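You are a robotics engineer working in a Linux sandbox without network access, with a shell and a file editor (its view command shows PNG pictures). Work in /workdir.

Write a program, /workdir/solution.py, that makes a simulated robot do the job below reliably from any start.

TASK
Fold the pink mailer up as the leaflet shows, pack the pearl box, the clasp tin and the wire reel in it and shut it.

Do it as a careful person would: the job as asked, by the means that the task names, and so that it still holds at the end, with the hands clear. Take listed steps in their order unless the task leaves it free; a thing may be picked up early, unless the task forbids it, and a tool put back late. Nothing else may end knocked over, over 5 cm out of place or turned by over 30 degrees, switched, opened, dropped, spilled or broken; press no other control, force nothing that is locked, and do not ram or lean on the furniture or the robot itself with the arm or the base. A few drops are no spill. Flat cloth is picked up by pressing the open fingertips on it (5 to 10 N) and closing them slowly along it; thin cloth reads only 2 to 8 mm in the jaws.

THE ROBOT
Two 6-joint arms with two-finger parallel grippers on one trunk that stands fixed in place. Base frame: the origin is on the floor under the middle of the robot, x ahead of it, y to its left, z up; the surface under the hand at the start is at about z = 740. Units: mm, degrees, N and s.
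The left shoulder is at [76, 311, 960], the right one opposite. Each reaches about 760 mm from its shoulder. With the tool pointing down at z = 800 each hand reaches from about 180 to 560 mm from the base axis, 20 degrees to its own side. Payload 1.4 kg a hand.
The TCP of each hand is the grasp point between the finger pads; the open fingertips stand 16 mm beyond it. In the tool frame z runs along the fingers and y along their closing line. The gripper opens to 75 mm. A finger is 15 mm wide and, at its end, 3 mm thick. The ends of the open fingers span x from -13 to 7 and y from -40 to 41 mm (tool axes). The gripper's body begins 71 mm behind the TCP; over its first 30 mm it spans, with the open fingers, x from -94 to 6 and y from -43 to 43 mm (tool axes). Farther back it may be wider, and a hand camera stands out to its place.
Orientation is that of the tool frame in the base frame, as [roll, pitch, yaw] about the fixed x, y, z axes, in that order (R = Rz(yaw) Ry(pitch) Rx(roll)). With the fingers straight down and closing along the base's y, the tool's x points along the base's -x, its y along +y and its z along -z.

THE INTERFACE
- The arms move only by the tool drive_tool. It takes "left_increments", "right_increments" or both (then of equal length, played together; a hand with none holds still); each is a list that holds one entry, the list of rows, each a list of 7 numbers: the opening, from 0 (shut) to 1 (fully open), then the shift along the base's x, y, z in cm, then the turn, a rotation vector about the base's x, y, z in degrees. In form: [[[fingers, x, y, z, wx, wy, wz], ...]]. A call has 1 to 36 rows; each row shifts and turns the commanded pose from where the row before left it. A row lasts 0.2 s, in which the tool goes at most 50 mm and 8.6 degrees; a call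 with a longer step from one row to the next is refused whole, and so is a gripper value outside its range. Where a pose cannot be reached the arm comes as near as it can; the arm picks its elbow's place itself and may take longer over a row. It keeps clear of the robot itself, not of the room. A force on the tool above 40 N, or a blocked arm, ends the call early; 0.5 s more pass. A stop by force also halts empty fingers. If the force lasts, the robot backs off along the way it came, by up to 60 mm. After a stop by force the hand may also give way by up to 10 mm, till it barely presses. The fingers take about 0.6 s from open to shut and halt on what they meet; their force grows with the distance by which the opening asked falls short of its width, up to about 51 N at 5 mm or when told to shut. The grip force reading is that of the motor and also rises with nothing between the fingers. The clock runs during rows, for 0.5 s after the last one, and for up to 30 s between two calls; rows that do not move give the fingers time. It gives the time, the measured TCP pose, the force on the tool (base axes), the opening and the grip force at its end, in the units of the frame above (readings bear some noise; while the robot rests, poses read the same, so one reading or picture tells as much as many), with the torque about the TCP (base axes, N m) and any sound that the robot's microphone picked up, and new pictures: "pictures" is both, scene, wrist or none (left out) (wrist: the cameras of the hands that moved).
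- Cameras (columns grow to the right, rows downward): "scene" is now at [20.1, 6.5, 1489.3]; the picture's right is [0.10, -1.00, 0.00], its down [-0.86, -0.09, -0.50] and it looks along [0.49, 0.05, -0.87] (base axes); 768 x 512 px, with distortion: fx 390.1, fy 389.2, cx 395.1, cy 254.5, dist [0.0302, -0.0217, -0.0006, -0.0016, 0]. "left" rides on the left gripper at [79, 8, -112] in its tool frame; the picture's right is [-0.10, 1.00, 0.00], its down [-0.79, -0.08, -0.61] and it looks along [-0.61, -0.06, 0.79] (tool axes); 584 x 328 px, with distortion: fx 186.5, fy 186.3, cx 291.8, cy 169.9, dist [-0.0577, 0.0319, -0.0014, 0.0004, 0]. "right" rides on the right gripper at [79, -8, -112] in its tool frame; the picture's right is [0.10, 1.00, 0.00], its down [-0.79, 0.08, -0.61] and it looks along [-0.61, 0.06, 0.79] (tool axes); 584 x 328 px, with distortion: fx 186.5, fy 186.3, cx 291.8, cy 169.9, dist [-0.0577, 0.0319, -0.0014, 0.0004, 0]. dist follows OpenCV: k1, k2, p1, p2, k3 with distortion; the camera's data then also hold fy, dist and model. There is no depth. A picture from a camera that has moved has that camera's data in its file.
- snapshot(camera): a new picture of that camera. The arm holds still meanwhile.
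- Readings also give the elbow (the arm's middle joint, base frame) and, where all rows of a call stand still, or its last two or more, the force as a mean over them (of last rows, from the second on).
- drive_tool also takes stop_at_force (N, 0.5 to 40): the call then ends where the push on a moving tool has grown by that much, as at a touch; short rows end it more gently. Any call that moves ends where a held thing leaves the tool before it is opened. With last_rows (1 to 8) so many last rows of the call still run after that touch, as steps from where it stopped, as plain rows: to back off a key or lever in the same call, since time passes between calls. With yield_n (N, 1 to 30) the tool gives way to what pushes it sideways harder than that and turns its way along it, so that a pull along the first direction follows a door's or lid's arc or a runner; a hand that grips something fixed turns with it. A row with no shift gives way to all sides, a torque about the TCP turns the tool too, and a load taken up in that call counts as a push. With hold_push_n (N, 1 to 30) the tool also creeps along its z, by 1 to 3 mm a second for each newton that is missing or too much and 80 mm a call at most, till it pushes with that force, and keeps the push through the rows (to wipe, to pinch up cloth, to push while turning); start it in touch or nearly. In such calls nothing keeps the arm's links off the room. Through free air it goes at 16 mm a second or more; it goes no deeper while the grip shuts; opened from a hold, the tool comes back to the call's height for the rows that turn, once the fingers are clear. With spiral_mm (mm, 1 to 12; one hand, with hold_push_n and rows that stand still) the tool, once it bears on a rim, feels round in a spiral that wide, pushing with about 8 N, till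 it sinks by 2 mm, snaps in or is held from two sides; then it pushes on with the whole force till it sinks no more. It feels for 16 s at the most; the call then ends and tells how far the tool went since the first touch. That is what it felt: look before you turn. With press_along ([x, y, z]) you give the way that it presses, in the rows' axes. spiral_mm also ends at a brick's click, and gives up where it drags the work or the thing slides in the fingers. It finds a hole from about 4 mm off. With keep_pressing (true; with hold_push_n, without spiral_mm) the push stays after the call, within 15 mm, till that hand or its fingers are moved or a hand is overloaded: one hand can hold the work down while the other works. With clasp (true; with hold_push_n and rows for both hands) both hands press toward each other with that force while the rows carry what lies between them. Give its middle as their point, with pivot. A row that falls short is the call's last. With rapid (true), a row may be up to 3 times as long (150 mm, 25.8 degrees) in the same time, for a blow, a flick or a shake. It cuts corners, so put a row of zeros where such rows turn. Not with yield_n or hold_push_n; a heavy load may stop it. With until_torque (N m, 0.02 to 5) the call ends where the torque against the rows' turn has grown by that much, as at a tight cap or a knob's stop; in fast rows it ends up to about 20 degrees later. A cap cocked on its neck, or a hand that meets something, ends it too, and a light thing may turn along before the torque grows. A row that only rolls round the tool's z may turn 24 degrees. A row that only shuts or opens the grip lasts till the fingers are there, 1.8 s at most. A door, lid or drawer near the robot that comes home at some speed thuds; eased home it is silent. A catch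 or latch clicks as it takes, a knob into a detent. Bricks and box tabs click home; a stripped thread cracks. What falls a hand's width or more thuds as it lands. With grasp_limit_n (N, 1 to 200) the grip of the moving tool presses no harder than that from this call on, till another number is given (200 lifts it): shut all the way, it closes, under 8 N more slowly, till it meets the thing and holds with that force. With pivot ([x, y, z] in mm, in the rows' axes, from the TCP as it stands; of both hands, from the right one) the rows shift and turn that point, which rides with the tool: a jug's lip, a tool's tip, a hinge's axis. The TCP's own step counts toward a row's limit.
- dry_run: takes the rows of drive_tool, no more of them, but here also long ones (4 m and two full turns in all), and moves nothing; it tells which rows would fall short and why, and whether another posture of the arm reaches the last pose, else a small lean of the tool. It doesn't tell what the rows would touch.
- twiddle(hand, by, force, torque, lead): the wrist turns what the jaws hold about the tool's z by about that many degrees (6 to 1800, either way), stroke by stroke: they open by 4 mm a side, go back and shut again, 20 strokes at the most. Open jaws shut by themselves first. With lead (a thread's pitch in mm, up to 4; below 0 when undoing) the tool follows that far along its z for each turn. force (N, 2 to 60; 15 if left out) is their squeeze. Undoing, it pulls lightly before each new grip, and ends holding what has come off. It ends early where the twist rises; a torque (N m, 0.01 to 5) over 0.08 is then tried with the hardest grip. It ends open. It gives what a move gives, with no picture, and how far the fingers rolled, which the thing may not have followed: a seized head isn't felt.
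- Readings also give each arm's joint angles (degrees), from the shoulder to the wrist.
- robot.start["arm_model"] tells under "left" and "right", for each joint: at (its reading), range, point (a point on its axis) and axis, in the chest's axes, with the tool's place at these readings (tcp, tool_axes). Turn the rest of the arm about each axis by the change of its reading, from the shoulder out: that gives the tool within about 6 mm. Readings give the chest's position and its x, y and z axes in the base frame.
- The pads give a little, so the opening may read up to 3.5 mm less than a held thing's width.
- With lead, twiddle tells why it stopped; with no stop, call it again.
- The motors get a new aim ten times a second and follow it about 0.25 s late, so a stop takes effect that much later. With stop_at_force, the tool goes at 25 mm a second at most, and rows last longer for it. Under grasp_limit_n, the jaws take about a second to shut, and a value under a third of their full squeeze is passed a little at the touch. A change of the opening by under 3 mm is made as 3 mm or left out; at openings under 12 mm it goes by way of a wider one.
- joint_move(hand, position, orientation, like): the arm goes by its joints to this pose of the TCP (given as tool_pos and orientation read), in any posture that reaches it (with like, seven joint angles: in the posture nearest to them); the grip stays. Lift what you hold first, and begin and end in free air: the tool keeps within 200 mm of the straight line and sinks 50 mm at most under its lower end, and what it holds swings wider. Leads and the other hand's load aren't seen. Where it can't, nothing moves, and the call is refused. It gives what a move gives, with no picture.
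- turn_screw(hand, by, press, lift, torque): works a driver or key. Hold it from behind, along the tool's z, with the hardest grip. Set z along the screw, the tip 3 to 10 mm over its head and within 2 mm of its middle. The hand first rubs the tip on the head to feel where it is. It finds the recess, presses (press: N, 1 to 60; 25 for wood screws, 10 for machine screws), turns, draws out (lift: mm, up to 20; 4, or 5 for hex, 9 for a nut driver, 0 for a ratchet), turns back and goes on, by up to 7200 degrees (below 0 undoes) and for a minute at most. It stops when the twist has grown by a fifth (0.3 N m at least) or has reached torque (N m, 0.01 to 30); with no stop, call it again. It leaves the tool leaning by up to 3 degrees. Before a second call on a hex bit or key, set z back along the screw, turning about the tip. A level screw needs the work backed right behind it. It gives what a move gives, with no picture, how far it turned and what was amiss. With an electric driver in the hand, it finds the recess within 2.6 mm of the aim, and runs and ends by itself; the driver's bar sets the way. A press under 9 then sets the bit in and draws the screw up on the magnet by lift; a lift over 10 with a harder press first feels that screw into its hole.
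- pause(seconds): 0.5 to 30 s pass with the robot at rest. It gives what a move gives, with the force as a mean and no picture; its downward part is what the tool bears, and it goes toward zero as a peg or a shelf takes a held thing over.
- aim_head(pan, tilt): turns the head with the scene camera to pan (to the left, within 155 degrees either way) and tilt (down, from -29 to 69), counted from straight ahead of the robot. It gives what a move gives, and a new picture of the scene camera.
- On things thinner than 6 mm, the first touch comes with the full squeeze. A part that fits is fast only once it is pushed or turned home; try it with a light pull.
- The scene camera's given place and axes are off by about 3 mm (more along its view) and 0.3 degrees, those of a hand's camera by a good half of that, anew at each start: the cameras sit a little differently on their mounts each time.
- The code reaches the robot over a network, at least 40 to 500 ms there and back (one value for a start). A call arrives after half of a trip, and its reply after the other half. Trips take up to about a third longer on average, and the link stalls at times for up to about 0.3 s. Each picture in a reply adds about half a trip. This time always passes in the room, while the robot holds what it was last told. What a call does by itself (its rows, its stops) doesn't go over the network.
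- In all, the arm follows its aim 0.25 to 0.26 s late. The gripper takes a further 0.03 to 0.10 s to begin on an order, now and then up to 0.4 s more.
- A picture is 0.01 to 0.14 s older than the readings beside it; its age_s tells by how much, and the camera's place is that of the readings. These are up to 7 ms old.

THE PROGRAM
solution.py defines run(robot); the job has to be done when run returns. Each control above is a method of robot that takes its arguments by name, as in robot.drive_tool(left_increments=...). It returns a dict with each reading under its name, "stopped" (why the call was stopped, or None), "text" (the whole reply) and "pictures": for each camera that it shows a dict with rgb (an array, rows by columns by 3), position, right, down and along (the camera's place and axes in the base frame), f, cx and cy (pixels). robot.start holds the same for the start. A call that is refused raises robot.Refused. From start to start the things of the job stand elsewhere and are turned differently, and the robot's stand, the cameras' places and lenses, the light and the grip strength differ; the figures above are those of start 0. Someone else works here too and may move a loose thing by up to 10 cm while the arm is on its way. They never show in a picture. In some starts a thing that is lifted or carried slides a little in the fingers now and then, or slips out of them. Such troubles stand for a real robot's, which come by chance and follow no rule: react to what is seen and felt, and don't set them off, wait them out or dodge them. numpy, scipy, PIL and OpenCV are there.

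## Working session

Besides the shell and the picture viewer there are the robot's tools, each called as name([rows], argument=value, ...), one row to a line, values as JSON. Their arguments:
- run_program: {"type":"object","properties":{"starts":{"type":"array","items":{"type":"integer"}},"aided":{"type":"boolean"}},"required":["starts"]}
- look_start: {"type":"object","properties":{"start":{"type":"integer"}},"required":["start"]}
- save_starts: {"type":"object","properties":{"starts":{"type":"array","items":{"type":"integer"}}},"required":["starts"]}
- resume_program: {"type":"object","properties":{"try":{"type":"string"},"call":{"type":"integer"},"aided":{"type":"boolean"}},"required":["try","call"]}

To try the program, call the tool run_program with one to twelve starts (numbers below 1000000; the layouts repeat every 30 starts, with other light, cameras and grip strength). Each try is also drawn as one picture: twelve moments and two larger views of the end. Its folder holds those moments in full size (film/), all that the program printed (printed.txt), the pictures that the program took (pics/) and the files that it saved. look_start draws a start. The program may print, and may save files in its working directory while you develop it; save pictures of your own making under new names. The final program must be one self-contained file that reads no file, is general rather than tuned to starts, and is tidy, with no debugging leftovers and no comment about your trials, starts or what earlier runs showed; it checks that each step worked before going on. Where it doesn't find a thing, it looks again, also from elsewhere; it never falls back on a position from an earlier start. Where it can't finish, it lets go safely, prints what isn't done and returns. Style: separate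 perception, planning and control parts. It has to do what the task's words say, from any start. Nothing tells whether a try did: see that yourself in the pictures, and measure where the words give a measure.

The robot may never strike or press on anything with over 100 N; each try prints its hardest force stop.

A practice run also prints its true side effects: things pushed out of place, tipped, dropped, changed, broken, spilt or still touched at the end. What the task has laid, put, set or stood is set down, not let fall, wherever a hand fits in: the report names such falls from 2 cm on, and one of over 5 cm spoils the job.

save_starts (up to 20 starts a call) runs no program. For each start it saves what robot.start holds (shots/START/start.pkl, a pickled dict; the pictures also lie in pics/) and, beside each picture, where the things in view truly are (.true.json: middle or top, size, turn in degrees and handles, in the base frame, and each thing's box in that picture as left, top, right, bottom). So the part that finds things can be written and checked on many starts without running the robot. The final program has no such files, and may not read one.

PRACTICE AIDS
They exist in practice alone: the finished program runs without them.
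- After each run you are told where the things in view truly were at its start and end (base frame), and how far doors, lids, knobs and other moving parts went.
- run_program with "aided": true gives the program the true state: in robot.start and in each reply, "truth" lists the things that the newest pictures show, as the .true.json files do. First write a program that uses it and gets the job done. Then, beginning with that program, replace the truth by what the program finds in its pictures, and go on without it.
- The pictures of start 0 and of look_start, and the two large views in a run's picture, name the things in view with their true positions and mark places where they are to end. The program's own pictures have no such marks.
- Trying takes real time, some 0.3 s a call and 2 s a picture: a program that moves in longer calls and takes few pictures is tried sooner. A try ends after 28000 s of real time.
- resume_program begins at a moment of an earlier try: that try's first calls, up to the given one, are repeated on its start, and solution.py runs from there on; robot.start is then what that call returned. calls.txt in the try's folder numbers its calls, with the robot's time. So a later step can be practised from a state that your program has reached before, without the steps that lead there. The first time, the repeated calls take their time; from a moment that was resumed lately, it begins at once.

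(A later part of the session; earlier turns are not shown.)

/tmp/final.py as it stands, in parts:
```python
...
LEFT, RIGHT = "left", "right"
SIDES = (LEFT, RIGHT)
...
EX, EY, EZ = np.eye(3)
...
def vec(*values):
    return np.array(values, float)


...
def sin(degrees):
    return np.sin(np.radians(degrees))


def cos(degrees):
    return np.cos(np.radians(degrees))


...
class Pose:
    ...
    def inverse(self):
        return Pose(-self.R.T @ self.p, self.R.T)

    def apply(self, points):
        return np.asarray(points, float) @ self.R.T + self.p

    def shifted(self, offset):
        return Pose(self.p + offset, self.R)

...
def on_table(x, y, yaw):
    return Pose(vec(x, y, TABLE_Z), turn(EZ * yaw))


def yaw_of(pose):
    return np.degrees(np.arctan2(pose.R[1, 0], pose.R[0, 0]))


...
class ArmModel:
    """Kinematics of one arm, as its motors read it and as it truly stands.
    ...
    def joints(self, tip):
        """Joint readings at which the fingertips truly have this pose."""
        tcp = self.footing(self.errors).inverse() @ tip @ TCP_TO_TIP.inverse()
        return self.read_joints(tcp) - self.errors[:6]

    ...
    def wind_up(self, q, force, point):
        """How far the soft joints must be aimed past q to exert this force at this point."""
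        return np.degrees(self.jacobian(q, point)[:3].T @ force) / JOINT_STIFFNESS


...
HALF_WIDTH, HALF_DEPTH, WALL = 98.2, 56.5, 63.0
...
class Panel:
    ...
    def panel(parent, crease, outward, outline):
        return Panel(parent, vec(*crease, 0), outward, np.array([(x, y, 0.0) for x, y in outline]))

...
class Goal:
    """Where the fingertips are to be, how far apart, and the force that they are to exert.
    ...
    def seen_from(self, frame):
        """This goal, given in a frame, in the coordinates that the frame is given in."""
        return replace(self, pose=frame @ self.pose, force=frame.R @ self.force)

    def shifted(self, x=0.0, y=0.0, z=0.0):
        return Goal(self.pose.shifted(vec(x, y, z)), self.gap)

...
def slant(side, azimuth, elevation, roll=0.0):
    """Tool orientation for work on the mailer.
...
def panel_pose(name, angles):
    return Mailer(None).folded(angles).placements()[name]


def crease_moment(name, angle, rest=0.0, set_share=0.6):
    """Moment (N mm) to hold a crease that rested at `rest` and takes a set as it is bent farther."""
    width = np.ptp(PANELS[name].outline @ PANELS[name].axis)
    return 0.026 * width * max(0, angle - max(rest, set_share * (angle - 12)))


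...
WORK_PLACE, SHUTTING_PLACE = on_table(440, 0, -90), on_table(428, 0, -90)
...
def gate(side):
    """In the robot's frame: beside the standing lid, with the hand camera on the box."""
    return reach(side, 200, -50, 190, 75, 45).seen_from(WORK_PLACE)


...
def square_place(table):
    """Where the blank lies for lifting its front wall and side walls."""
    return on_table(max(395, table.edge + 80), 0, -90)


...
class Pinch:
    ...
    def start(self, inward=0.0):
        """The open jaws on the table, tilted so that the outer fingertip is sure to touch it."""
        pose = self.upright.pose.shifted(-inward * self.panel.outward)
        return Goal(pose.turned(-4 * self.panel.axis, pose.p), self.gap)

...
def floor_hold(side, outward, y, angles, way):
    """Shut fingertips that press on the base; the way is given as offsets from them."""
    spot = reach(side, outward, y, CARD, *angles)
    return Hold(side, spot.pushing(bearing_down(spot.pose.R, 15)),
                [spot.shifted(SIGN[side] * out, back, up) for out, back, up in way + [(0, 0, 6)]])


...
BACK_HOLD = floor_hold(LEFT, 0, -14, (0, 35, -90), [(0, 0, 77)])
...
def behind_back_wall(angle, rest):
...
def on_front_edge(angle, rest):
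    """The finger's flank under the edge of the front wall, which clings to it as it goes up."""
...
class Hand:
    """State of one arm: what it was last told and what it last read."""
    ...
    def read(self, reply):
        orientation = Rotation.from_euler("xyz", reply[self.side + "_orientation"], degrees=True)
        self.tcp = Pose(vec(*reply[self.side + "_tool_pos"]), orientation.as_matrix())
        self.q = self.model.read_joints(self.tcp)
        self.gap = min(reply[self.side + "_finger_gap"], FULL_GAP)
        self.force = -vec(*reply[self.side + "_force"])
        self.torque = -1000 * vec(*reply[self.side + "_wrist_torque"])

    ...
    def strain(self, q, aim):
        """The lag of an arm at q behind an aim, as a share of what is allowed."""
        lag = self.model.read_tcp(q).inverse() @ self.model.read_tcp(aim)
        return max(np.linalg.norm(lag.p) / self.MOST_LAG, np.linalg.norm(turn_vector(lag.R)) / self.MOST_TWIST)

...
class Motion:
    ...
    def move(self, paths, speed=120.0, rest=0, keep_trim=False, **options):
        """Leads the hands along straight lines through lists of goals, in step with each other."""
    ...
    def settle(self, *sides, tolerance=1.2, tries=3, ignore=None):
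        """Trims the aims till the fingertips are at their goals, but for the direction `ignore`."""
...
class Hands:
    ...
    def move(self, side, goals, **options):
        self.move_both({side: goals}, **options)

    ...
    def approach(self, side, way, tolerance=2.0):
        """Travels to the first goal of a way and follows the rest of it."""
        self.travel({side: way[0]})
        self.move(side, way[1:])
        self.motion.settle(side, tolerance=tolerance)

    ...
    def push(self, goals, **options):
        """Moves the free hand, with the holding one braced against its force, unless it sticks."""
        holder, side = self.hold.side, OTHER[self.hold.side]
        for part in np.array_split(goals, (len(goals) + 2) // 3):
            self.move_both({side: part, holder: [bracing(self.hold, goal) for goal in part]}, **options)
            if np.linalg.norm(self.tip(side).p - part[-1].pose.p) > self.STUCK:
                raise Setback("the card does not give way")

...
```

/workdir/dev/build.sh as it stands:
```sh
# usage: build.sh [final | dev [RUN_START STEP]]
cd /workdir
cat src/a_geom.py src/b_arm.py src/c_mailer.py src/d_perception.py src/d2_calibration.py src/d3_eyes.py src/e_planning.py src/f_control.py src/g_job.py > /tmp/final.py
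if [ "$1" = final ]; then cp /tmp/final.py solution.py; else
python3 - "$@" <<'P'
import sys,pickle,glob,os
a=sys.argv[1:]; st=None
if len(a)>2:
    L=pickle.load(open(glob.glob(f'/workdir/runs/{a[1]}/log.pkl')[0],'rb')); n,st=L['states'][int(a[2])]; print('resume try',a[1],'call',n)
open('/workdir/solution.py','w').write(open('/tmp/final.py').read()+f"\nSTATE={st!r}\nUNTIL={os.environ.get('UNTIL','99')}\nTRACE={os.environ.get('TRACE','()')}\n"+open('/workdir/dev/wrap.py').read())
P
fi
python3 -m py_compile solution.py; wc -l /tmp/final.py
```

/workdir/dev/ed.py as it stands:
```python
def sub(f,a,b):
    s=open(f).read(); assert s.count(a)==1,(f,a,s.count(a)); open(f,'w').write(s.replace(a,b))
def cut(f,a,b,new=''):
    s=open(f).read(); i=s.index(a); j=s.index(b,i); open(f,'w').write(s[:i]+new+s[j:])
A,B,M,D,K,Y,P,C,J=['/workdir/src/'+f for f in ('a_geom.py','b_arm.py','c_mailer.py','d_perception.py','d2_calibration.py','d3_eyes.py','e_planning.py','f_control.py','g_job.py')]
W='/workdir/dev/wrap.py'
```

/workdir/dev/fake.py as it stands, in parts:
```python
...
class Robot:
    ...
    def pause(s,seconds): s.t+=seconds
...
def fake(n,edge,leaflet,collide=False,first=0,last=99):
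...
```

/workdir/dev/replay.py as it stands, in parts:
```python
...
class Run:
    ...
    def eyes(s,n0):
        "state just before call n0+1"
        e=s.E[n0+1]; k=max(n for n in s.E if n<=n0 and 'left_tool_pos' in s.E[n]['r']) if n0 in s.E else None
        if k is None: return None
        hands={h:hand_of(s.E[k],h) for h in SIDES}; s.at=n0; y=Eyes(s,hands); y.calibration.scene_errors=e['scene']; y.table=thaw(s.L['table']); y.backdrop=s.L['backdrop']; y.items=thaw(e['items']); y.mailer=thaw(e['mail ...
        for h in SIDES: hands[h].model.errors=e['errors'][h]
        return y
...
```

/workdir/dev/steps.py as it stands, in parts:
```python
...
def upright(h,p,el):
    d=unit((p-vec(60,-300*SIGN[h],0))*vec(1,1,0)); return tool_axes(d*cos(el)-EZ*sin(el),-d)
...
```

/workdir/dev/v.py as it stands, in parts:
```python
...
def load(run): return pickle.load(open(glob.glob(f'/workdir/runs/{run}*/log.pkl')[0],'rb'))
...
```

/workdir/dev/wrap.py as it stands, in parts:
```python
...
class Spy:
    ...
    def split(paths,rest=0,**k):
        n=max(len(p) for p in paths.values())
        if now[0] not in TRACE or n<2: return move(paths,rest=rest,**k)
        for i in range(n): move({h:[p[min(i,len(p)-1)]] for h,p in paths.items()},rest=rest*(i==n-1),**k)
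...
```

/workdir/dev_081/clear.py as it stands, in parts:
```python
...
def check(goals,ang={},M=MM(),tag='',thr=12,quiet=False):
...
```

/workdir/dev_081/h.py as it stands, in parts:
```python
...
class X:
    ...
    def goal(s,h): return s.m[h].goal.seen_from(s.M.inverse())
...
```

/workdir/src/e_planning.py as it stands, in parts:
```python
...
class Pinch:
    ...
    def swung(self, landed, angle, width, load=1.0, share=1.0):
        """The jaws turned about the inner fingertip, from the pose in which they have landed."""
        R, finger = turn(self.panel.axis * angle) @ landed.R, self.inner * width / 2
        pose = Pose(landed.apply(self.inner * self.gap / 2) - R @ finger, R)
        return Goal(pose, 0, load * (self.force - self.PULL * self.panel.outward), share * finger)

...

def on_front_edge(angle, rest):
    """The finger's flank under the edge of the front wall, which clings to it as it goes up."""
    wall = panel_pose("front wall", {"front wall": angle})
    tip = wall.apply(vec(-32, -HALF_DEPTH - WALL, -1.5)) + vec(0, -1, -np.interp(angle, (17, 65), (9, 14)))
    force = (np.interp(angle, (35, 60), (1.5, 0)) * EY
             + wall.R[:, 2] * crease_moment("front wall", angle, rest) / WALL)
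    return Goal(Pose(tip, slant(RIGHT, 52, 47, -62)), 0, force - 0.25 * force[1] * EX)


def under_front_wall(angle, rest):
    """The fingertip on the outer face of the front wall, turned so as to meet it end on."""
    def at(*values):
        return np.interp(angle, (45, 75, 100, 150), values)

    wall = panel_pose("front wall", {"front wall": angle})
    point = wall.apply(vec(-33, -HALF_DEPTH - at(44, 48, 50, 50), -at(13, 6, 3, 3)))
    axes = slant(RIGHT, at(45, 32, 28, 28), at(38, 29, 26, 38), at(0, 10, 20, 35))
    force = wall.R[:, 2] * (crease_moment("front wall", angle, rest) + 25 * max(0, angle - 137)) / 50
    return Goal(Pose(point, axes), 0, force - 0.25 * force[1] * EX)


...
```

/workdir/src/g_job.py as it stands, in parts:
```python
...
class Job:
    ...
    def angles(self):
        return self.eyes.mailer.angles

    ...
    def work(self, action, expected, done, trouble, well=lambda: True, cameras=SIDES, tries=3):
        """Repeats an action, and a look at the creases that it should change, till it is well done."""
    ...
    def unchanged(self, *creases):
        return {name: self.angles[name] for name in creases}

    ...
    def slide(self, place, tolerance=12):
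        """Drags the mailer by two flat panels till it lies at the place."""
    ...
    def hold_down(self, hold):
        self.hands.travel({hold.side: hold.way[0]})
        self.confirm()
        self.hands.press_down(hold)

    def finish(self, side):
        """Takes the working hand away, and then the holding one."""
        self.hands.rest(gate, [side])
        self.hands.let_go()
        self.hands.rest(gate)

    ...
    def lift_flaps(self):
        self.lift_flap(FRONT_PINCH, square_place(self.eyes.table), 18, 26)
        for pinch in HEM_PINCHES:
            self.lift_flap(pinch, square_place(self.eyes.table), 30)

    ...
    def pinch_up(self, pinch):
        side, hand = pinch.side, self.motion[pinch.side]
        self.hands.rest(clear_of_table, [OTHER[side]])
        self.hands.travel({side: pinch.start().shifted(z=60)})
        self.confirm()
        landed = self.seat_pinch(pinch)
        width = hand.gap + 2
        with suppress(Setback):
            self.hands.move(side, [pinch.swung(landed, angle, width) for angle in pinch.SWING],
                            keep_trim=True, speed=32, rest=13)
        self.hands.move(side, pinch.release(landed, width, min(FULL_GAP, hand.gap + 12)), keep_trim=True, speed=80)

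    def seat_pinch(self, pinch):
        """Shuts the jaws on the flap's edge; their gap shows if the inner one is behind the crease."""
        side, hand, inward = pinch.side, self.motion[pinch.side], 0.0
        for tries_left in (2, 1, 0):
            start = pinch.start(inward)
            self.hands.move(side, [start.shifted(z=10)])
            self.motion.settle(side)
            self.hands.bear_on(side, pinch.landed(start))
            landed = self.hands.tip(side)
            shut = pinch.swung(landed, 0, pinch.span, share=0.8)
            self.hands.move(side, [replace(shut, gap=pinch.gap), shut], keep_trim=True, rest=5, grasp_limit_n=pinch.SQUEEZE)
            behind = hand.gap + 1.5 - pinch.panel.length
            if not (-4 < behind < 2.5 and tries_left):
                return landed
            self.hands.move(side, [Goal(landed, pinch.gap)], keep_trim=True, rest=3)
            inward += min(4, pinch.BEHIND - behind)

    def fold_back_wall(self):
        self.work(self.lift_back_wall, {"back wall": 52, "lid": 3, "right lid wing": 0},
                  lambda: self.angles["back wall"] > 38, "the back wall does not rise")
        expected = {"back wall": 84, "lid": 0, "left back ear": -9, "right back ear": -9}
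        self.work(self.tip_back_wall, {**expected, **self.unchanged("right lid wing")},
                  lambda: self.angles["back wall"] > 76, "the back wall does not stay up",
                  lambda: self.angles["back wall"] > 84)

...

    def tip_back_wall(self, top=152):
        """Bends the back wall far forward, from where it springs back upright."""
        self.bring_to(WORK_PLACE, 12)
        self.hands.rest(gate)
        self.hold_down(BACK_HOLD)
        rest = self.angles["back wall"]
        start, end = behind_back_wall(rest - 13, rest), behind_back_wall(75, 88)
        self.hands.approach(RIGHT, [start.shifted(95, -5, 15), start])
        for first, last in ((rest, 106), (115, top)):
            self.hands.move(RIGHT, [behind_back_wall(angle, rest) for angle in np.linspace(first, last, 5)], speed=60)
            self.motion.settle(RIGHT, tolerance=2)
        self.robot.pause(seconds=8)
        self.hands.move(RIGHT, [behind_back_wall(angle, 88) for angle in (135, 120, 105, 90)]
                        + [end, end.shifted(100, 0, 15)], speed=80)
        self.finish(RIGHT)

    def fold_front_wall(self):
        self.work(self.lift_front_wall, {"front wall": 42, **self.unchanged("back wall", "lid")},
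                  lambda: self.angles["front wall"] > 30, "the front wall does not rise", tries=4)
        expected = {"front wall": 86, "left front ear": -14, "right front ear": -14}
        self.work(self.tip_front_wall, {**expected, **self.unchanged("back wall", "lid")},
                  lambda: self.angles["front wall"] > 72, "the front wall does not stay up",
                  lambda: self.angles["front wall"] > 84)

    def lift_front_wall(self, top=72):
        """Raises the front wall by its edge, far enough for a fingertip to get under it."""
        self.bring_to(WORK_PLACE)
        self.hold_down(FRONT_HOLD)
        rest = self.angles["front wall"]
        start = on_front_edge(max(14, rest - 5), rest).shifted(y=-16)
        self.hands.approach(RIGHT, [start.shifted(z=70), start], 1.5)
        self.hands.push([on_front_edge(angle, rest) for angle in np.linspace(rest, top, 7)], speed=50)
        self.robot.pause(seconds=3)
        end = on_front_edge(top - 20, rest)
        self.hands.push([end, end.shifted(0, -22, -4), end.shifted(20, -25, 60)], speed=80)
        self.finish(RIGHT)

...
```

```bash
cd /workdir && cat > /tmp/b1.py <<'E'
exec(open('/workdir/dev/fake.py').read().split("if __name__")[0])
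np.set_printoptions(precision=0, suppress=True, linewidth=200)
st=pickle.load(open('/workdir/shots/0/start.pkl','rb')); H=Hand(RIGHT,st); m=H.model
def ev(F,angle,az,el,roll=90,X=70,r=66,N=11,off=-4.5):
    wall=panel_pose("back wall",{"back wall":angle}); g=Goal(Pose(wall.apply(vec(X,HALF_DEPTH+r,off)),slant(RIGHT,az,el,roll)),0,wall.R[:,2]*N)
    G=g.seen_from(F); q=m.joints(G.pose); w=1.06*m.wind_up(q,G.force,G.pose.p)
    c=check({RIGHT:g,LEFT:BACK_HOLD.goal},{'back wall':angle,'front wall':5,'right inner wall':22},F,quiet=True)
    c=[(round(d),n) for d,n in c if not n.startswith('l.') and 'joint' not in n][:3]
    return round(H.strain(q,q+w),2),q.round(),(q+w).round()[2:],round(np.degrees(np.arccos(g.pose.R[:,2]@wall.R[:,2]))),c
if __name__=='__main__':
  for F in (WORK_PLACE,on_table(420,-20,-108)):
    print(F.p,yaw_of(F),m.joints(F@BACK_HOLD.goal.pose), ArmModel(LEFT).joints(F@BACK_HOLD.goal.pose),[(round(d),n) for d,n in check({LEFT:BACK_HOLD.goal},{},F,quiet=True)][:3])
    for a in [(45,80,21,90,70,56,0,-12),(45,78,21,90,175,80,0,-8),(62,88,21,90,70,58,3),(90,96,23,90,70,62,5),(90,110,25,90,70,62,5),(120,104,32,90,70,68,6),(120,120,36,90,70,68,6),(150,112,50),(150,110,60),(150,125,58),(150,135,56)]: print(' ',a,*ev(F,*a))
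E
python3 /tmp/b1.py
```

```text
[440.   0. 740.] -90.0 [ 49.  46. 131. -40. 128. 124.] [ 58.  53. 109. -19. 134. -48.] [(15, 'l.body-front wall'), (15, 'l.body-right front ear'), (18, 'l.body-table')]
  (45, 80, 21, 90, 70, 56, 0, -12) 0.0 [ 6. 68. 74.  1. 26. 39.] [74.  1. 26. 39.] 112 [(-4, 'r.finger-right back ear'), (-1, 'r.finger-back wall'), (0, 'r.finger-right lid wing')]
  (45, 78, 21, 90, 175, 80, 0, -8) 0.0 [-6. 71. 61. 32. 22. 17.] [61. 32. 22. 17.] 113 [(43, 'r.body-table'), (66, 'r.motor-table'), (77, 'r.cam-table')]
  (62, 88, 21, 90, 70, 58, 3) 0.22 [ 7. 70. 64. 25. 23. 23.] [65. 27. 20. 23.] 101 [(-18, 'r.body-right lid wing'), (-9, 'r.finger-right lid wing'), (0, 'r.finger-lid')]
  (90, 96, 23, 90, 70, 62, 5) 0.35 [ 8. 72. 54. 50. 23.  5.] [55. 54. 22.  5.] 84 [(5, 'r.finger-lid'), (6, 'r.finger-back wall'), (6, 'r.finger-right lid wing')]
  (90, 110, 25, 90, 70, 62, 5) 0.35 [ 10.  91.  14.  96.  27. -23.] [ 14. 101.  28. -23.] 72 [(8, 'r.finger-lid'), (10, 'r.finger-right lid wing'), (10, 'r.finger-back wall')]
  (120, 104, 32, 90, 70, 68, 6) 0.43 [11. 69. 54. 62. 32. -6.] [55. 67. 35. -7.] 64 [(10, 'r.finger-right lid wing'), (10, 'r.finger-lid'), (14, 'r.finger-back wall')]
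  (120, 120, 36, 90, 70, 68, 6) 0.42 [ 14.  88.  14.  99.  39. -26.] [ 15. 103.  42. -27.] 50 [(14, 'r.finger-lid'), (14, 'r.finger-right lid wing'), (16, 'r.finger-back wall')]
  (150, 112, 50) 0.61 [17. 64. 59. 61. 50. -7.] [62. 64. 56. -8.] 38 [(16, 'r.finger-lid'), (16, 'r.finger-right lid wing'), (18, 'r.finger-back wall')]
  (150, 110, 60) 0.65 [19. 59. 64. 57. 60. -1.] [67. 61. 63. -2.] 33 [(18, 'r.finger-lid'), (18, 'r.finger-right lid wing'), (20, 'r.finger-back wall')]
  (150, 125, 58) 0.52 [ 21.  71.  42.  76.  59. -17.] [ 44.  78.  62. -18.] 28 [(19, 'r.finger-lid'), (20, 'r.finger-right lid wing'), (20, 'r.finger-back wall')]
  (150, 135, 56) 0.45 [ 22.  86.  14.  96.  59. -28.] [ 16.  97.  62. -28.] 24 [(20, 'r.finger-lid'), (20, 'r.finger-back wall'), (21, 'r.finger-right lid wing')]
[420. -20. 740.] -108.0 [ 56.  46. 123. -10. 142. 154.] [ 59.  49. 123. -39. 122. -64.] [(15, 'l.body-front wall'), (15, 'l.body-right front ear'), (18, 'l.body-table')]
  (45, 80, 21, 90, 70, 56, 0, -12) 0.0 [  1.  55. 114. -41.  36.  58.] [114. -41.  36.  58.] 112 [(-4, 'r.finger-right back ear'), (-1, 'r.finger-back wall'), (0, 'r.finger-right lid wing')]
  (45, 78, 21, 90, 175, 80, 0, -8) 0.0 [-14.  48. 115. -19.  26.  39.] [115. -19.  26.  39.] 113 [(43, 'r.body-table'), (66, 'r.motor-table'), (75, 'r.wrist-table')]
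  (62, 88, 21, 90, 70, 58, 3) 0.24 [  2.  51. 111. -26.  30.  48.] [112. -25.  27.  48.] 101 [(-18, 'r.body-right lid wing'), (-9, 'r.finger-right lid wing'), (0, 'r.finger-lid')]
  (90, 96, 23, 90, 70, 62, 5) 0.4 [  3.  48. 108.  -8.  27.  35.] [109.  -4.  24.  35.] 84 [(5, 'r.finger-lid'), (6, 'r.finger-back wall'), (6, 'r.finger-right lid wing')]
  (90, 110, 25, 90, 70, 62, 5) 0.37 [ 4. 57. 83. 35. 25.  5.] [84. 40. 24.  5.] 72 [(8, 'r.finger-lid'), (10, 'r.finger-right lid wing'), (10, 'r.finger-back wall')]
  (120, 104, 32, 90, 70, 68, 6) 0.45 [  7.  44. 105.  14.  34.  20.] [107.  19.  34.  20.] 64 [(10, 'r.finger-right lid wing'), (10, 'r.finger-lid'), (14, 'r.finger-back wall')]
  (120, 120, 36, 90, 70, 68, 6) 0.41 [ 9. 54. 80. 49. 36. -5.] [82. 53. 37. -5.] 50 [(14, 'r.finger-lid'), (14, 'r.finger-right lid wing'), (16, 'r.finger-back wall')]
  (150, 112, 50) 0.66 [ 14.  44. 100.  28.  51.  13.] [102.  33.  55.  12.] 38 [(16, 'r.finger-lid'), (16, 'r.finger-right lid wing'), (18, 'r.finger-back wall')]
  (150, 110, 60) 0.69 [18. 41. 99. 31. 61. 18.] [101.  37.  64.  17.] 33 [(18, 'r.finger-lid'), (18, 'r.finger-right lid wing'), (20, 'r.finger-back wall')]
  (150, 125, 58) 0.56 [18. 48. 86. 45. 58.  1.] [89. 48. 61.  1.] 28 [(19, 'r.finger-lid'), (20, 'r.finger-right lid wing'), (20, 'r.finger-back wall')]
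  (150, 135, 56) 0.48 [ 19.  54.  76.  55.  56. -10.] [ 79.  57.  59. -11.] 24 [(20, 'r.finger-lid'), (20, 'r.finger-back wall'), (21, 'r.finger-right lid wing')]
```

```bash
cd /workdir && grep -n -A32 "def fold_back_wall" runs/086_start0/solution.py | cut -c1-170; grep -n -B1 -A16 "^def lifting(\|^def behind_back_wall\|^def lifting_place" runs/086_start0/solution.py | cut -c1-170; grep -n "BACK_HOLD =\|LIFT_HOLD =\|_PLACE.*= " runs/086_start0/solution.py; for r in 086_start0 086_start15 086_start8 087_start0 087_start15 087_start3; do echo $r; tail -n 5 runs/$r/printed.txt | cut -c1-160; done
```

```text
1831:    def fold_back_wall(self):
1832-        self.work(self.lift_back_wall, {"back wall": 52, "lid": 3, "right lid wing": 0},
1833-                  lambda: self.angles["back wall"] > 38, "the back wall does not rise")
1834-        self.work(self.tip_back_wall, {"back wall": 84, "lid": 0, **self.unchanged("right lid wing", "right back ear")},
1835-                  lambda: self.angles["back wall"] > 76, "the back wall does not stay up")
1836-
1837-    def lift_back_wall(self, top=102):
1838-        """Raises the back wall by the lid's wing, far enough for a finger to get behind it."""
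1839-        place = lifting_place(self.eyes.table)
1840-        if self.angles["back wall"] < 8 and self.angles["right lid wing"] < 12:
1841-            self.lift_flap(WING_PINCH, place, 14)
1842-        self.slide(place, 30)
1843-        self.hands.rest(clear_of_table)
1844-        self.hold_down(LIFT_HOLD)
1845-        rest, sprung = max(0, self.angles["back wall"]), 0.55 * top
1846-        start = lifting(rest, max(self.angles["right lid wing"] + 8, 33 - rest), 26)
1847-        self.hands.approach(RIGHT, [start.shifted(45, 0, 60), start.shifted(40, 0, 3)], 1.5)
1848-        self.hands.move(RIGHT, [start], speed=50, keep_trim=True)
1849-        self.motion.set_gap({RIGHT: 0}, limit=200)
1850-        self.hands.push([lifting(angle, rest=rest) for angle in np.linspace(rest, top, 10)[1:]], speed=70)
1851-        self.motion.settle(RIGHT, tolerance=2)
1852-        self.robot.pause(seconds=5)
1853-        free = lifting(sprung, 3, 24)
1854-        self.hands.push([lifting(angle, rest=sprung) for angle in (90, 75)]
1855-                        + [free.opened(0), free, free.backed(50)], speed=70)
1856-        self.finish(RIGHT)
1857-
1858-    def tip_back_wall(self, top=150):
1859-        """Bends the back wall far forward, from where it springs back upright."""
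1860-        self.slide(WORK_PLACE, 14)
1861-        self.hands.rest(gate)
1862-        self.hold_down(BACK_HOLD)
1863-        rest = self.angles["back wall"]
913-
914:def lifting_place(table):
915-    """Where the right hand can take the lid by its wing."""
916-    return on_table(max(400, table.edge + 112), -85, -128)
917-
918-
919-def short_of_leaflet(mailer, frame, table):
920-    """The frame, drawn towards the robot as far as the mailer needs to stay clear of the leaflet."""
921-    return frame.shifted(-EX * max(0, mailer.placed(frame).corners()[:, 0].max() - table.leaflet + 16))
922-
923-
924-def slide_frames(mailer, target, table, share=1.0, count=6):
925-    """The mailer's frames along a share of its way to a target."""
926-    middle, start = vec(0, 50, 0), mailer.frame
927-    frames = [start]
928-    for s in np.linspace(0, share, count)[1:]:
929-        R = start.towards(target, s).R
930-        frame = Pose((1 - s) * start.apply(middle) + s * target.apply(middle) - R @ middle, R)
--
1060-
1061:def lifting(wall, wing=None, gap=0.0, rest=None):
1062-    """The right jaws on the lid's wing, which they bend back flat as they raise the back wall.
1063-
1064-    They push through the lid's crease, so that only the wall's crease is bent.
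1065-    """
1066-    wing = np.interp(wall, (0, 50, 102), (33, 12, -15)) if wing is None else wing
1067-    poses = Mailer(None).folded({"back wall": wall, "right lid wing": wing}).placements()
1068-    jaws = poses["right lid wing"] @ Pose(vec(121, 188, 0),
1069-                                          tool_axes(-vec(cos(20), sin(20), 0), vec(sin(20), -cos(20), 0)))
1070-    moment = 0 if rest is None else crease_moment("back wall", wall + 8, rest) + 25 * cos(wall)
1071-    return Goal(jaws, gap, poses["lid"].R[:, 2] * moment / WALL,
1072-                jaws.inverse().apply(poses["lid"].apply(vec(50, HALF_DEPTH + WALL, 0))))
1073-
1074-
1075:def behind_back_wall(angle, rest):
1076-    stages = (40, 62, 90, 102, 120, 135, 150)
1077-    axes = slant(RIGHT, np.interp(angle, stages, (80, 88, 96, 98, 104, 106, 106)),
1078-                 np.interp(angle, stages, (21, 21, 23, 26, 32, 38, 42)), 90)
1079-    wall = panel_pose("back wall", {"back wall": angle})
1080-    moment = (crease_moment("back wall", angle, rest, 0.55) + 25 * cos(angle) * (angle > rest)
1081-              + 18 * max(0, angle - 140))
1082-    return Goal(Pose(wall.apply(vec(70, HALF_DEPTH + 54, -4.5)), axes), 0, wall.R @ vec(0, -0.14, 1) * moment / 54)
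1083-
1084-
1085-def before_front_wall(angle, rest):
1086-    """The finger's flank wedges the wall's edge up, and its tip takes over on the face."""
1087-    wall = panel_pose("front wall", {"front wall": angle})
1088-    moment = crease_moment("front wall", angle, rest) + 25 * max(0, angle - 137)
1089-    axes = slant(RIGHT, *vec(75, 64, -20) + vec(-25, -32, -55) * np.clip((angle - 45) / 105, 0, 1))
1090-    if angle < 65:
1091-        point = wall.apply(vec(-28, -HALF_DEPTH - WALL, -1.5)) + 14 * axes[:, 2] - 5.5 * EY
881:WORK_PLACE, SHUTTING_PLACE = on_table(440, 0, -90), on_table(428, 0, -90)
1045:LIFT_HOLD = floor_hold(LEFT, -15, -12, (5, 53, -85), [(0, -15, 77)])
1046:BACK_HOLD = floor_hold(LEFT, 0, -14, (0, 35, -90), [(0, 0, 77)])
086_start0
 ! 333 turn_ears_in left hand out of reach, approached as far as the arm can: row 1 (row 1: joint 4 at its end (1 is at the should
 setback 333 turn_ears_in a pose is out of reach
 redo 343 left ears do not stay in LBE -8/-9 LFE -3/101 BW 59/64 FW 73/72 lid 7/-1
FAILED step 6 343 Failure('the left ears do not stay in')
calls 343 t 747 cpu 46
086_start15
 ! 301 tip_front_wall stopped in row 2 (right hand): the arm was blocked (hand on something outside); the commanded pose is now the 
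 setback 301 tip_front_wall stopped in row 2 (right hand): the arm was blocked (hand on 
 redo 312 front wall does not stay up FW 62/91 BW 81/84 lid 4/0
FAILED step 5 312 Failure('the front wall does not stay up')
calls 312 t 799 cpu 40
086_start8
 ! 355 fold_ears right hand out of reach, approached as far as the arm can: row 1 (row 1: joint 4 at its end (1 is at the shoul
 setback 355 fold_ears a pose is out of reach
 redo 363 right ears do not stay in RBE -8/-8 RFE -17/-19 BW 70/72 FW 81/80 lid 2/0
FAILED step 6 363 Failure('the right ears do not stay in')
calls 363 t 805 cpu 45
087_start0
FAILED step 4 176 Failure('the mailer cannot be slid into place')
calls 176 t 417 cpu 22
087_start15
FAILED step 4 179 Failure('the mailer cannot be slid into place')
calls 179 t 494 cpu 22
087_start3
 ! 276 tip_front_wall stopped in row 2 (right hand): the force on the tool passed its limit at 43 N (the readings are from after the
 setback 276 tip_front_wall stopped in row 2 (right hand): the force on the tool passed 
 redo 286 front wall does not stay up FW 32/31 LFE -1/-0 RFE 1/0 BW 79/78 lid -2/0
FAILED step 5 286 Failure('the front wall does not stay up')
calls 286 t 630 cpu 32
```

```bash
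cd /workdir && cat > /tmp/b2.py <<'E'
exec(open('/tmp/b1.py').read().split("if __name__=='__main__':\n  for F")[0])
for F in (on_table(400,-85,-128),on_table(452,-85,-128)):
    print(F.p,yaw_of(F))
    for hg in (BACK_HOLD.goal,floor_hold(LEFT,0,-14,(-12,35,-90),[]).goal,floor_hold(LEFT,0,-14,(0,35,90),[]).goal):
        print('  hold',ArmModel(LEFT).joints(F@hg.pose),[(round(d),n) for d,n in check({LEFT:hg},{},F,quiet=True)][:4])
    for a in [(45,80,21,90,70,56,0,-12),(45,95,18,90,70,56,0,-12),(45,95,18,90,175,62,0,-12),(55,95,20,90,70,56,0,-12),(55,110,20,90,70,56,0,-12),(70,115,20,90,70,58,3),(90,130,22,90,70,60,5),(90,145,22,90,70,60,5),(120,135,36,90,70,62,6),(120,150,32,90,70,62,6),(150,135,56),(150,150,56),(150,160,56)]: print(' ',a,*ev(F,*a))
E
python3 /tmp/b2.py
```

```text
[400. -85. 740.] -128.0
  hold [ 60.  50. 123. -46. 108. -77.] [(14, 'l.wrist-plate'), (15, 'l.body-front wall'), (15, 'l.body-right front ear'), (18, 'l.body-table')]
  hold [ 64.  52. 116. -36. 120. -66.] [(15, 'l.wrist-plate'), (15, 'l.body-front wall'), (15, 'l.body-right front ear'), (18, 'l.body-table')]
  hold [ 46.  49. 130. -53.  96.  94.] [(15, 'l.body-front wall'), (15, 'l.body-left front ear'), (18, 'l.body-table'), (29, 'l.joint')]
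  (45, 80, 21, 90, 70, 56, 0, -12) 0.0 [-10.  50. 143. -70.  42.  65.] [143. -70.  42.  65.] 112 [(-4, 'r.finger-right back ear'), (-1, 'r.finger-back wall'), (0, 'r.finger-right lid wing')]
  (45, 95, 18, 90, 70, 56, 0, -12) 0.0 [-13.  51. 130. -48.  27.  50.] [130. -48.  27.  50.] 99 [(-22, 'r.body-right lid wing'), (4, 'r.finger-right lid wing'), (5, 'r.finger-back wall')]
  (45, 95, 18, 90, 175, 62, 0, -12) 0.0 [-31.  46. 126.   2.  18.   6.] [126.   2.  18.   6.] 99 [(23, 'r.body-table'), (39, 'r.camx'), (44, 'r.motor-table')]
  (55, 95, 20, 90, 70, 56, 0, -12) 0.0 [-12.  47. 132. -44.  29.  48.] [132. -44.  29.  48.] 97 [(-26, 'r.body-right lid wing'), (2, 'r.finger-right lid wing'), (6, 'r.finger-lid')]
  (55, 110, 20, 90, 70, 56, 0, -12) 0.0 [-12.  50. 112.   1.  21.  17.] [112.   1.  21.  17.] 86 [(-12, 'r.body-right lid wing'), (8, 'r.finger-right lid wing'), (10, 'r.finger-lid')]
  (70, 115, 20, 90, 70, 58, 3) 0.22 [-10.  48. 110.  14.  20.   8.] [110.  16.  18.   9.] 75 [(3, 'r.body-right lid wing'), (6, 'r.finger-lid'), (7, 'r.finger-right lid wing')]
  (90, 130, 22, 90, 70, 60, 5) 0.32 [ -6.  56.  90.  54.  23. -21.] [ 91.  57.  23. -21.] 53 [(13, 'r.finger-lid'), (14, 'r.finger-right lid wing'), (15, 'r.finger-back wall')]
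  (90, 145, 22, 90, 70, 60, 5) 0.29 [ -3.  70.  63.  87.  30. -44.] [ 64.  90.  30. -44.] 41 [(16, 'r.finger-lid'), (18, 'r.finger-right lid wing'), (18, 'r.finger-back wall')]
  (120, 135, 36, 90, 70, 62, 6) 0.34 [  0.  46. 100.  44.  37. -11.] [101.  47.  37. -11.] 38 [(18, 'r.finger-back wall'), (18, 'r.finger-lid'), (19, 'r.finger-right lid wing')]
  (120, 150, 32, 90, 70, 62, 6) 0.24 [  2.  59.  78.  71.  37. -34.] [ 79.  73.  38. -34.] 26 [(21, 'r.finger-back wall'), (21, 'r.finger-lid'), (22, 'r.finger-right lid wing')]
  (150, 135, 56) 0.46 [ 10.  36. 111.  31.  56.   4.] [113.  34.  58.   3.] 24 [(20, 'r.finger-lid'), (20, 'r.finger-back wall'), (21, 'r.finger-right lid wing')]
  (150, 150, 56) 0.36 [ 12.  42.  99.  45.  57. -12.] [101.  46.  58. -12.] 16 [(22, 'r.finger-back wall'), (22, 'r.finger-lid'), (23, 'r.finger-right lid wing')]
  (150, 160, 56) 0.31 [ 14.  46.  92.  54.  58. -21.] [ 94.  53.  59. -22.] 11 [(22, 'r.finger-back wall'), (23, 'r.finger-lid'), (25, 'r.finger-right lid wing')]
[452. -85. 740.] -128.0
  hold [ 54.  53. 115. -42. 103. -81.] [(15, 'l.body-front wall'), (15, 'l.body-right front ear'), (18, 'l.body-table'), (42, 'l.joint')]
  hold [ 57.  55. 109. -34. 115. -71.] [(15, 'l.body-front wall'), (15, 'l.body-right front ear'), (18, 'l.body-table'), (32, 'l.body-right outer wall')]
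  hold [ 40.  52. 120. -47.  92.  91.] [(15, 'l.body-front wall'), (15, 'l.body-left front ear'), (18, 'l.body-table'), (32, 'l.joint')]
  (45, 80, 21, 90, 70, 56, 0, -12) 0.0 [ -9.  52. 130. -61.  44.  66.] [130. -61.  44.  66.] 112 [(-4, 'r.finger-right back ear'), (-1, 'r.finger-back wall'), (0, 'r.finger-right lid wing')]
  (45, 95, 18, 90, 70, 56, 0, -12) 0.0 [-11.  55. 117. -41.  28.  52.] [117. -41.  28.  52.] 99 [(-22, 'r.body-right lid wing'), (4, 'r.finger-right lid wing'), (5, 'r.finger-back wall')]
  (45, 95, 18, 90, 175, 62, 0, -12) 0.0 [-27.  50. 118.  -6.  19.  19.] [118.  -6.  19.  19.] 99 [(23, 'r.body-table'), (44, 'r.motor-table'), (55, 'r.cam-table')]
  (55, 95, 20, 90, 70, 56, 0, -12) 0.0 [-11.  51. 119. -37.  30.  50.] [119. -37.  30.  50.] 97 [(-26, 'r.body-right lid wing'), (2, 'r.finger-right lid wing'), (6, 'r.finger-lid')]
  (55, 110, 20, 90, 70, 56, 0, -12) 0.0 [-10.  56.  98.   6.  21.  21.] [98.  6. 21. 21.] 86 [(-12, 'r.body-right lid wing'), (8, 'r.finger-right lid wing'), (10, 'r.finger-lid')]
  (70, 115, 20, 90, 70, 58, 3) 0.22 [-9. 55. 95. 19. 20. 12.] [95. 21. 18. 12.] 75 [(3, 'r.body-right lid wing'), (6, 'r.finger-lid'), (7, 'r.finger-right lid wing')]
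  (90, 130, 22, 90, 70, 60, 5) 0.31 [ -6.  65.  70.  63.  23. -20.] [ 71.  67.  23. -19.] 53 [(13, 'r.finger-lid'), (14, 'r.finger-right lid wing'), (15, 'r.finger-back wall')]
  (90, 145, 22, 90, 70, 60, 5) 0.27 [ -3.  94.  14. 113.  29. -44.] [ 14. 116.  30. -44.] 41 [(16, 'r.finger-lid'), (18, 'r.finger-right lid wing'), (18, 'r.finger-back wall')]
  (120, 135, 36, 90, 70, 62, 6) 0.35 [  0.  55.  81.  53.  37. -11.] [ 83.  56.  37. -11.] 38 [(18, 'r.finger-back wall'), (18, 'r.finger-lid'), (19, 'r.finger-right lid wing')]
  (120, 150, 32, 90, 70, 62, 6) 0.25 [  2.  72.  51.  86.  37. -34.] [ 52.  87.  38. -34.] 26 [(21, 'r.finger-back wall'), (21, 'r.finger-lid'), (22, 'r.finger-right lid wing')]
  (150, 135, 56) 0.49 [ 9. 45. 94. 40. 56.  2.] [96. 43. 58.  2.] 24 [(20, 'r.finger-lid'), (20, 'r.finger-back wall'), (21, 'r.finger-right lid wing')]
  (150, 150, 56) 0.4 [ 11.  52.  80.  55.  57. -13.] [ 82.  56.  58. -14.] 16 [(22, 'r.finger-back wall'), (22, 'r.finger-lid'), (23, 'r.finger-right lid wing')]
  (150, 160, 56) 0.36 [ 12.  57.  71.  65.  58. -23.] [ 73.  64.  59. -23.] 11 [(22, 'r.finger-back wall'), (23, 'r.finger-lid'), (25, 'r.finger-right lid wing')]
```

```bash
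cd /workdir && cat > /tmp/b2.py <<'E'
exec(open('/tmp/b1.py').read().split("if __name__=='__main__':\n  for F")[0])
for F in (on_table(425,-25,-110),):
    print(F.p,yaw_of(F))
    for hg in (BACK_HOLD.goal,floor_hold(LEFT,0,-14,(0,35,90),[]).goal):
        print('  hold',ArmModel(LEFT).joints(F@hg.pose),[(round(d),n) for d,n in check({LEFT:hg},{},F,quiet=True)][:4])
    for a in [(45,100,19,90,70,56,0,-22),(45,110,19,90,70,56,0,-22),(45,110,19,90,175,56,0,-22),(45,110,19,90,70,56,2),(55,110,19,90,70,56,2),(70,112,20,90,70,58,3),(70,112,20,90,175,58,0),(70,100,22,90,175,58,0),(90,115,23,90,70,60,5),(105,120,28,90,70,60,5),(120,126,36,90,70,62,6),(135,134,46,90,70,62,6),(150,135,56),(150,142,56)]: print(' ',a,*ev(F,*a))
    for h in SIDES: print([(round(d),n) for d,n in check({h:gate(h).seen_from(F.inverse())},{'back wall':88},F,quiet=True)][:4])
E
python3 /tmp/b2.py
```

```text
[425. -25. 740.] -110.0
  hold [ 58.  50. 122. -40. 120. -66.] [(15, 'l.body-front wall'), (15, 'l.body-right front ear'), (18, 'l.body-table'), (28, 'l.wrist-plate')]
  hold [ 45.  47. 136. -55. 110. 105.] [(15, 'l.body-front wall'), (15, 'l.body-left front ear'), (18, 'l.body-table'), (18, 'l.joint')]
  (45, 100, 19, 90, 70, 56, 0, -22) 0.0 [-1. 64. 86.  5. 21. 27.] [86.  5. 21. 27.] 97 [(-20, 'r.body-right lid wing'), (8, 'r.finger-right lid wing'), (13, 'r.body-table')]
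  (45, 110, 19, 90, 70, 56, 0, -22) 0.0 [-0. 76. 59. 46. 19. -0.] [59. 46. 19. -0.] 90 [(-12, 'r.body-right lid wing'), (12, 'r.finger-right lid wing'), (13, 'r.body-table')]
  (45, 110, 19, 90, 175, 56, 0, -22) 0.0 [-12.  81.  49.  81.  22. -34.] [ 49.  81.  22. -34.] 90 [(6, 'r.j5-table'), (13, 'r.body-table'), (35, 'r.motor-table')]
  (45, 110, 19, 90, 70, 56, 2) 0.14 [ 0. 70. 67. 42. 19.  1.] [67. 43. 17.  2.] 90 [(-30, 'r.body-right lid wing'), (-4, 'r.finger-right lid wing'), (3, 'r.finger-lid')]
  (55, 110, 19, 90, 70, 56, 2) 0.14 [ 1. 68. 71. 40. 19.  2.] [71. 41. 18.  3.] 86 [(-18, 'r.body-right lid wing'), (3, 'r.finger-right lid wing'), (4, 'r.finger-lid')]
  (70, 112, 20, 90, 70, 58, 3) 0.21 [ 2. 66. 71. 44. 20. -1.] [72. 47. 19. -1.] 78 [(0, 'r.body-right lid wing'), (5, 'r.finger-lid'), (6, 'r.finger-right lid wing')]
  (70, 112, 20, 90, 175, 58, 0) 0.0 [-11.  70.  66.  76.  24. -34.] [ 66.  76.  24. -34.] 78 [(38, 'r.j5-table'), (44, 'r.body-table'), (51, 'r.finger-right back ear')]
  (70, 100, 22, 90, 175, 58, 0) 0.0 [-13.  55.  93.  39.  22.  -8.] [93. 39. 22. -8.] 89 [(47, 'r.body-table'), (52, 'r.finger-right inner wall'), (65, 'r.body-right inner wall')]
  (90, 115, 23, 90, 70, 60, 5) 0.35 [ 3. 62. 74. 48. 23. -4.] [75. 52. 22. -4.] 67 [(10, 'r.finger-lid'), (11, 'r.finger-right lid wing'), (11, 'r.finger-back wall')]
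  (105, 120, 28, 90, 70, 60, 5) 0.34 [ 6. 62. 72. 55. 28. -9.] [73. 58. 29. -9.] 57 [(13, 'r.finger-back wall'), (13, 'r.finger-lid'), (14, 'r.finger-right lid wing')]
  (120, 126, 36, 90, 70, 62, 6) 0.38 [  9.  60.  71.  59.  37. -12.] [ 73.  62.  38. -12.] 45 [(16, 'r.finger-back wall'), (16, 'r.finger-lid'), (16, 'r.finger-right lid wing')]
  (135, 134, 46, 90, 70, 62, 6) 0.32 [ 13.  59.  69.  62.  47. -14.] [ 71.  64.  48. -15.] 32 [(19, 'r.finger-back wall'), (19, 'r.finger-lid'), (20, 'r.finger-right lid wing')]
  (150, 135, 56) 0.48 [18. 53. 78. 54. 56. -9.] [80. 56. 59. -9.] 24 [(20, 'r.finger-lid'), (20, 'r.finger-back wall'), (21, 'r.finger-right lid wing')]
  (150, 142, 56) 0.44 [ 19.  57.  71.  61.  57. -16.] [ 73.  62.  59. -16.] 20 [(21, 'r.finger-lid'), (21, 'r.finger-back wall'), (22, 'r.finger-right lid wing')]
[(47, 'l.joint'), (91, 'l.camx'), (95, 'l.wx'), (199, 'l.cam-plate')]
[(47, 'r.joint'), (79, 'r.finger-right lid wing'), (91, 'r.camx'), (95, 'r.wx')]
```

```bash
cd /workdir && python3 - <<'E'
exec(open('dev/ed.py').read())
# pinch
sub(P,"return Goal(pose, 0, load * (self.force","return Goal(pose, self.panel.length - 14, load * (self.force")
sub(J,"""        side, hand, inward = pinch.side, self.motion[pinch.side], 0.0
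""","""        side, hand = pinch.side, self.motion[pinch.side]
        length = pinch.panel.length * cos(self.angles[pinch.name])
        inward = 0.7 * (pinch.panel.length - length)
""")
sub(J,"hand.gap + 1.5 - pinch.panel.length","hand.gap + 1.5 - length")
sub(J,"square_place(self.eyes.table), 18, 26)","square_place(self.eyes.table), 18, 23)")
# back wall
sub(P,"WORK_PLACE, SHUTTING_PLACE = on_table(440, 0, -90), on_table(428, 0, -90)","TIPPING_PLACE, WORK_PLACE, SHUTTING_PLACE = on_table(425, -25, -110), on_table(440, 0, -90), on_table(428, 0, -90)")
cut(P,"def behind_back_wall","def on_front_edge",'''def behind_back_wall(angle, rest):
    """The fingertip on the outer face of the back wall, turned so as to meet it end on at last."""
    def at(*values):
        return np.interp(angle, (40, 62, 90, 105, 120, 135, 150), values)

    axes = slant(RIGHT, at(82, 92, 110, 119, 126, 134, 141), at(21, 21, 23, 28, 36, 46, 55), 90)
    wall = panel_pose("back wall", {"back wall": angle})
    moment = (crease_moment("back wall", angle, rest, 0.55) + 25 * cos(angle) * (angle > rest)
              + 22 * max(0, angle - 140))
    return Goal(Pose(wall.apply(vec(70, HALF_DEPTH + 55, -4)), axes), 0, wall.R[:, 2] * moment / 55)


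def way_behind_back_wall(angle):
    """From the side, through the notch between the ear and the lid's wing."""
    wall, goal = panel_pose("back wall", {"back wall": angle}), behind_back_wall(min(angle, 72), angle)
    return [Goal(Pose(wall.apply(vec(outward, HALF_DEPTH + radius, -behind)), goal.pose.R))
            for outward, radius, behind in ((185, 80, 12), (125, 70, 21), (70, 55, 17))]


''')
cut(J,"    def tip_back_wall","    def fold_front_wall",'''    def tip_back_wall(self, top=152):
        """Bends the back wall far forward, from where it springs back upright."""
        self.slide(TIPPING_PLACE, 16)
        self.hands.rest(gate)
        self.hold_down(BACK_HOLD)
        rest = self.angles["back wall"]
        self.hands.approach(RIGHT, way_behind_back_wall(rest))
        for first, last in ((rest, 106), (115, top)):
            self.hands.move(RIGHT, [behind_back_wall(angle, rest) for angle in np.linspace(first, last, 5)], speed=60)
            self.motion.settle(RIGHT, tolerance=2)
        self.robot.pause(seconds=8)
        self.hands.move(RIGHT, [behind_back_wall(angle, 88) for angle in (135, 120, 105, 90)]
                        + way_behind_back_wall(86)[::-1], speed=80)
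        self.finish(RIGHT)

''')
sub(J,'''        expected = {"back wall": 84, "lid": 0, "left back ear": -9, "right back ear": -9}
        self.work(self.tip_back_wall, {**expected, **self.unchanged("right lid wing")},''','''        expected = {"back wall": 86, "lid": 0, "left back ear": -9, "right back ear": -9}
        self.work(self.tip_back_wall, {**expected, **self.unchanged("right lid wing", "front wall")},''')
sub(J,'''lambda: self.angles["back wall"] > 84)''','''lambda: self.angles["back wall"] > 83)''')
# front wall
cut(P,"def on_front_edge","def under_front_wall",'''def on_front_edge(angle, rest):
    """The finger's flank under the edge of the front wall, which clings to it as it goes up."""
    wall = panel_pose("front wall", {"front wall": angle})
    edge = wall.apply(vec(-32, -HALF_DEPTH - WALL, -1.5))
    force = (np.interp(angle, (35, 60), (1.5, 0)) * EY
             + wall.R[:, 2] * crease_moment("front wall", angle, rest) / WALL)
    return Goal(Pose(edge + vec(0, 1, -min(14, edge[2] - 7.5)), slant(RIGHT, 52, 47, -62)), 0,
                force - 0.25 * force[1] * EX)


''')
sub(J,'''        start = on_front_edge(max(14, rest - 5), rest).shifted(y=-16)
        self.hands.approach(RIGHT, [start.shifted(z=70), start], 1.5)
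        self.hands.push([on_front_edge(angle, rest) for angle in np.linspace(rest, top, 7)], speed=50)
''','''        start = on_front_edge(max(12, rest - 3), rest).shifted(y=-18)
        self.hands.approach(RIGHT, [start.shifted(z=70), start], 1.5)
        for angle in np.linspace(rest, top, 6):
            self.hands.push([on_front_edge(angle, rest)], speed=50, keep_trim=True)
            self.motion.settle(RIGHT, tolerance=3, tries=2, ignore=self.hands.frame.R @ vec(0, -cos(angle), sin(angle)))
''')
E
sh dev/build.sh dev; python3 dev/fake.py
```

```text
2185 /tmp/final.py
190  Counter({'calls': 495, 'drags': 4}) 1279.9999999999993 [('pearl', 600, 400), ('clasp', 420, 440), ('wire ', 500, -440)]
 joints [((None, 'l'), (8, (-35, 5, 94, 80, 90, -35))), ((None, 'r'), (8, (-35, 5, 94, 80, 90, -35))), (('find', 'l'), (8, (-35, 5, 94, 80, 90, -35))), (('find', 'r'), (8, (-35, 5, 94, 80, 90, -35))), (('slide', 'l'), (8, (-35, 5, 94, 80, 90, -35))), (('slide', 'r'), (8, (-35, 5, 94, 80, 90, -35))), (('pinch_up', 'r'), (8, (-35, 5, 94, 80, 90, -35))), (('pinch_up', 'l'), (8, (-35, 5, 94, 80, 90, -35))), (('lift_back_wall', 'r'), (8, (-35, 5, 94, 80, 90, -35))), (('shut', 'l'), (8, (-35, 5, 94, 80, 90, -35))), (('shut', 'r'), (8, (-35, 5, 94, 80, 90, -35)))]
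 hits [((None, 'l.camx'), (3, 17, 18)), ((None, 'r.camx'), (3, 17, 18)), (('pick', 'l.camx'), (8, 0, 15)), (('find', 'l.camx'), (3, 17, 18)), (('pick', 'r.camx'), (8, 0, 14)), (('find', 'r.camx'), (3, 13, 14)), (('drag', 'r.camx'), (7, 0, 21)), (('drag', 'l.camx'), (9, 0, 18)), (('slide', 'r.camx'), (3, 17, 18)), (('slide', 'l.camx'), (3, 17, 18)), (('pinch_up', 'r.camx'), (4, 20, 21)), (('pinch_up', 'l.camx'), (4, 19, 20)), (('lift_back_wall', 'r.camx'), (4, 20, 21)), (('hold_down', 'l.camx'), (8, 0, 18)), (('tip_back_wall', 'l.camx'), (7, 0, 14)), (('tip_back_wall', 'r.camx'), (7, 0, 14)), (('lift_front_wall', 'r.camx'), (8, 0, 28)), (('tuck_in', 'r.finger-lid'), (9, 2, 12)), (('tuck_in', 'r.finger-tuck'), (1, 0, 12)), (('shut', 'r.camx'), (5, 13, 14)), (('shut', 'l.camx'), (5, 13, 14))]
 low [ 244. -450.] [529. 361.] {'roll_side', 'lift_back_wall', 'seat_pinch', 'pinch_up'}
340 FAIL 2 the mailer cannot be slid into place Counter({'calls': 28, 'drags': 1}) 68.60000000000001 [('clasp', 540, 440), ('wire ', 540, -440)]
 joints [((None, 'l'), (8, (-35, 5, 94, 80, 90, -35))), ((None, 'r'), (8, (-35, 5, 94, 80, 90, -35))), (('find', 'l'), (8, (-35, 5, 94, 80, 90, -35))), (('find', 'r'), (8, (-35, 5, 94, 80, 90, -35))), (('slide', 'l'), (8, (-35, 5, 94, 80, 90, -35))), (('slide', 'r'), (8, (-35, 5, 94, 80, 90, -35)))]
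 hits [((None, 'r.camx'), (4, 21, 22)), ((None, 'l.camx'), (4, 21, 22)), (('pick', 'l.camx'), (9, 0, 18)), (('find', 'l.camx'), (4, 16, 17)), (('pick', 'r.camx'), (9, 0, 16)), (('find', 'r.camx'), (3, 14, 15)), (('drag', 'l.camx'), (7, 0, 22)), (('drag', 'r.camx'), (9, 0, 22)), (('slide', 'r.camx'), (4, 20, 21)), (('slide', 'l.camx'), (4, 20, 21))]
 low [ 379. -128.] [594. 240.] set()
```

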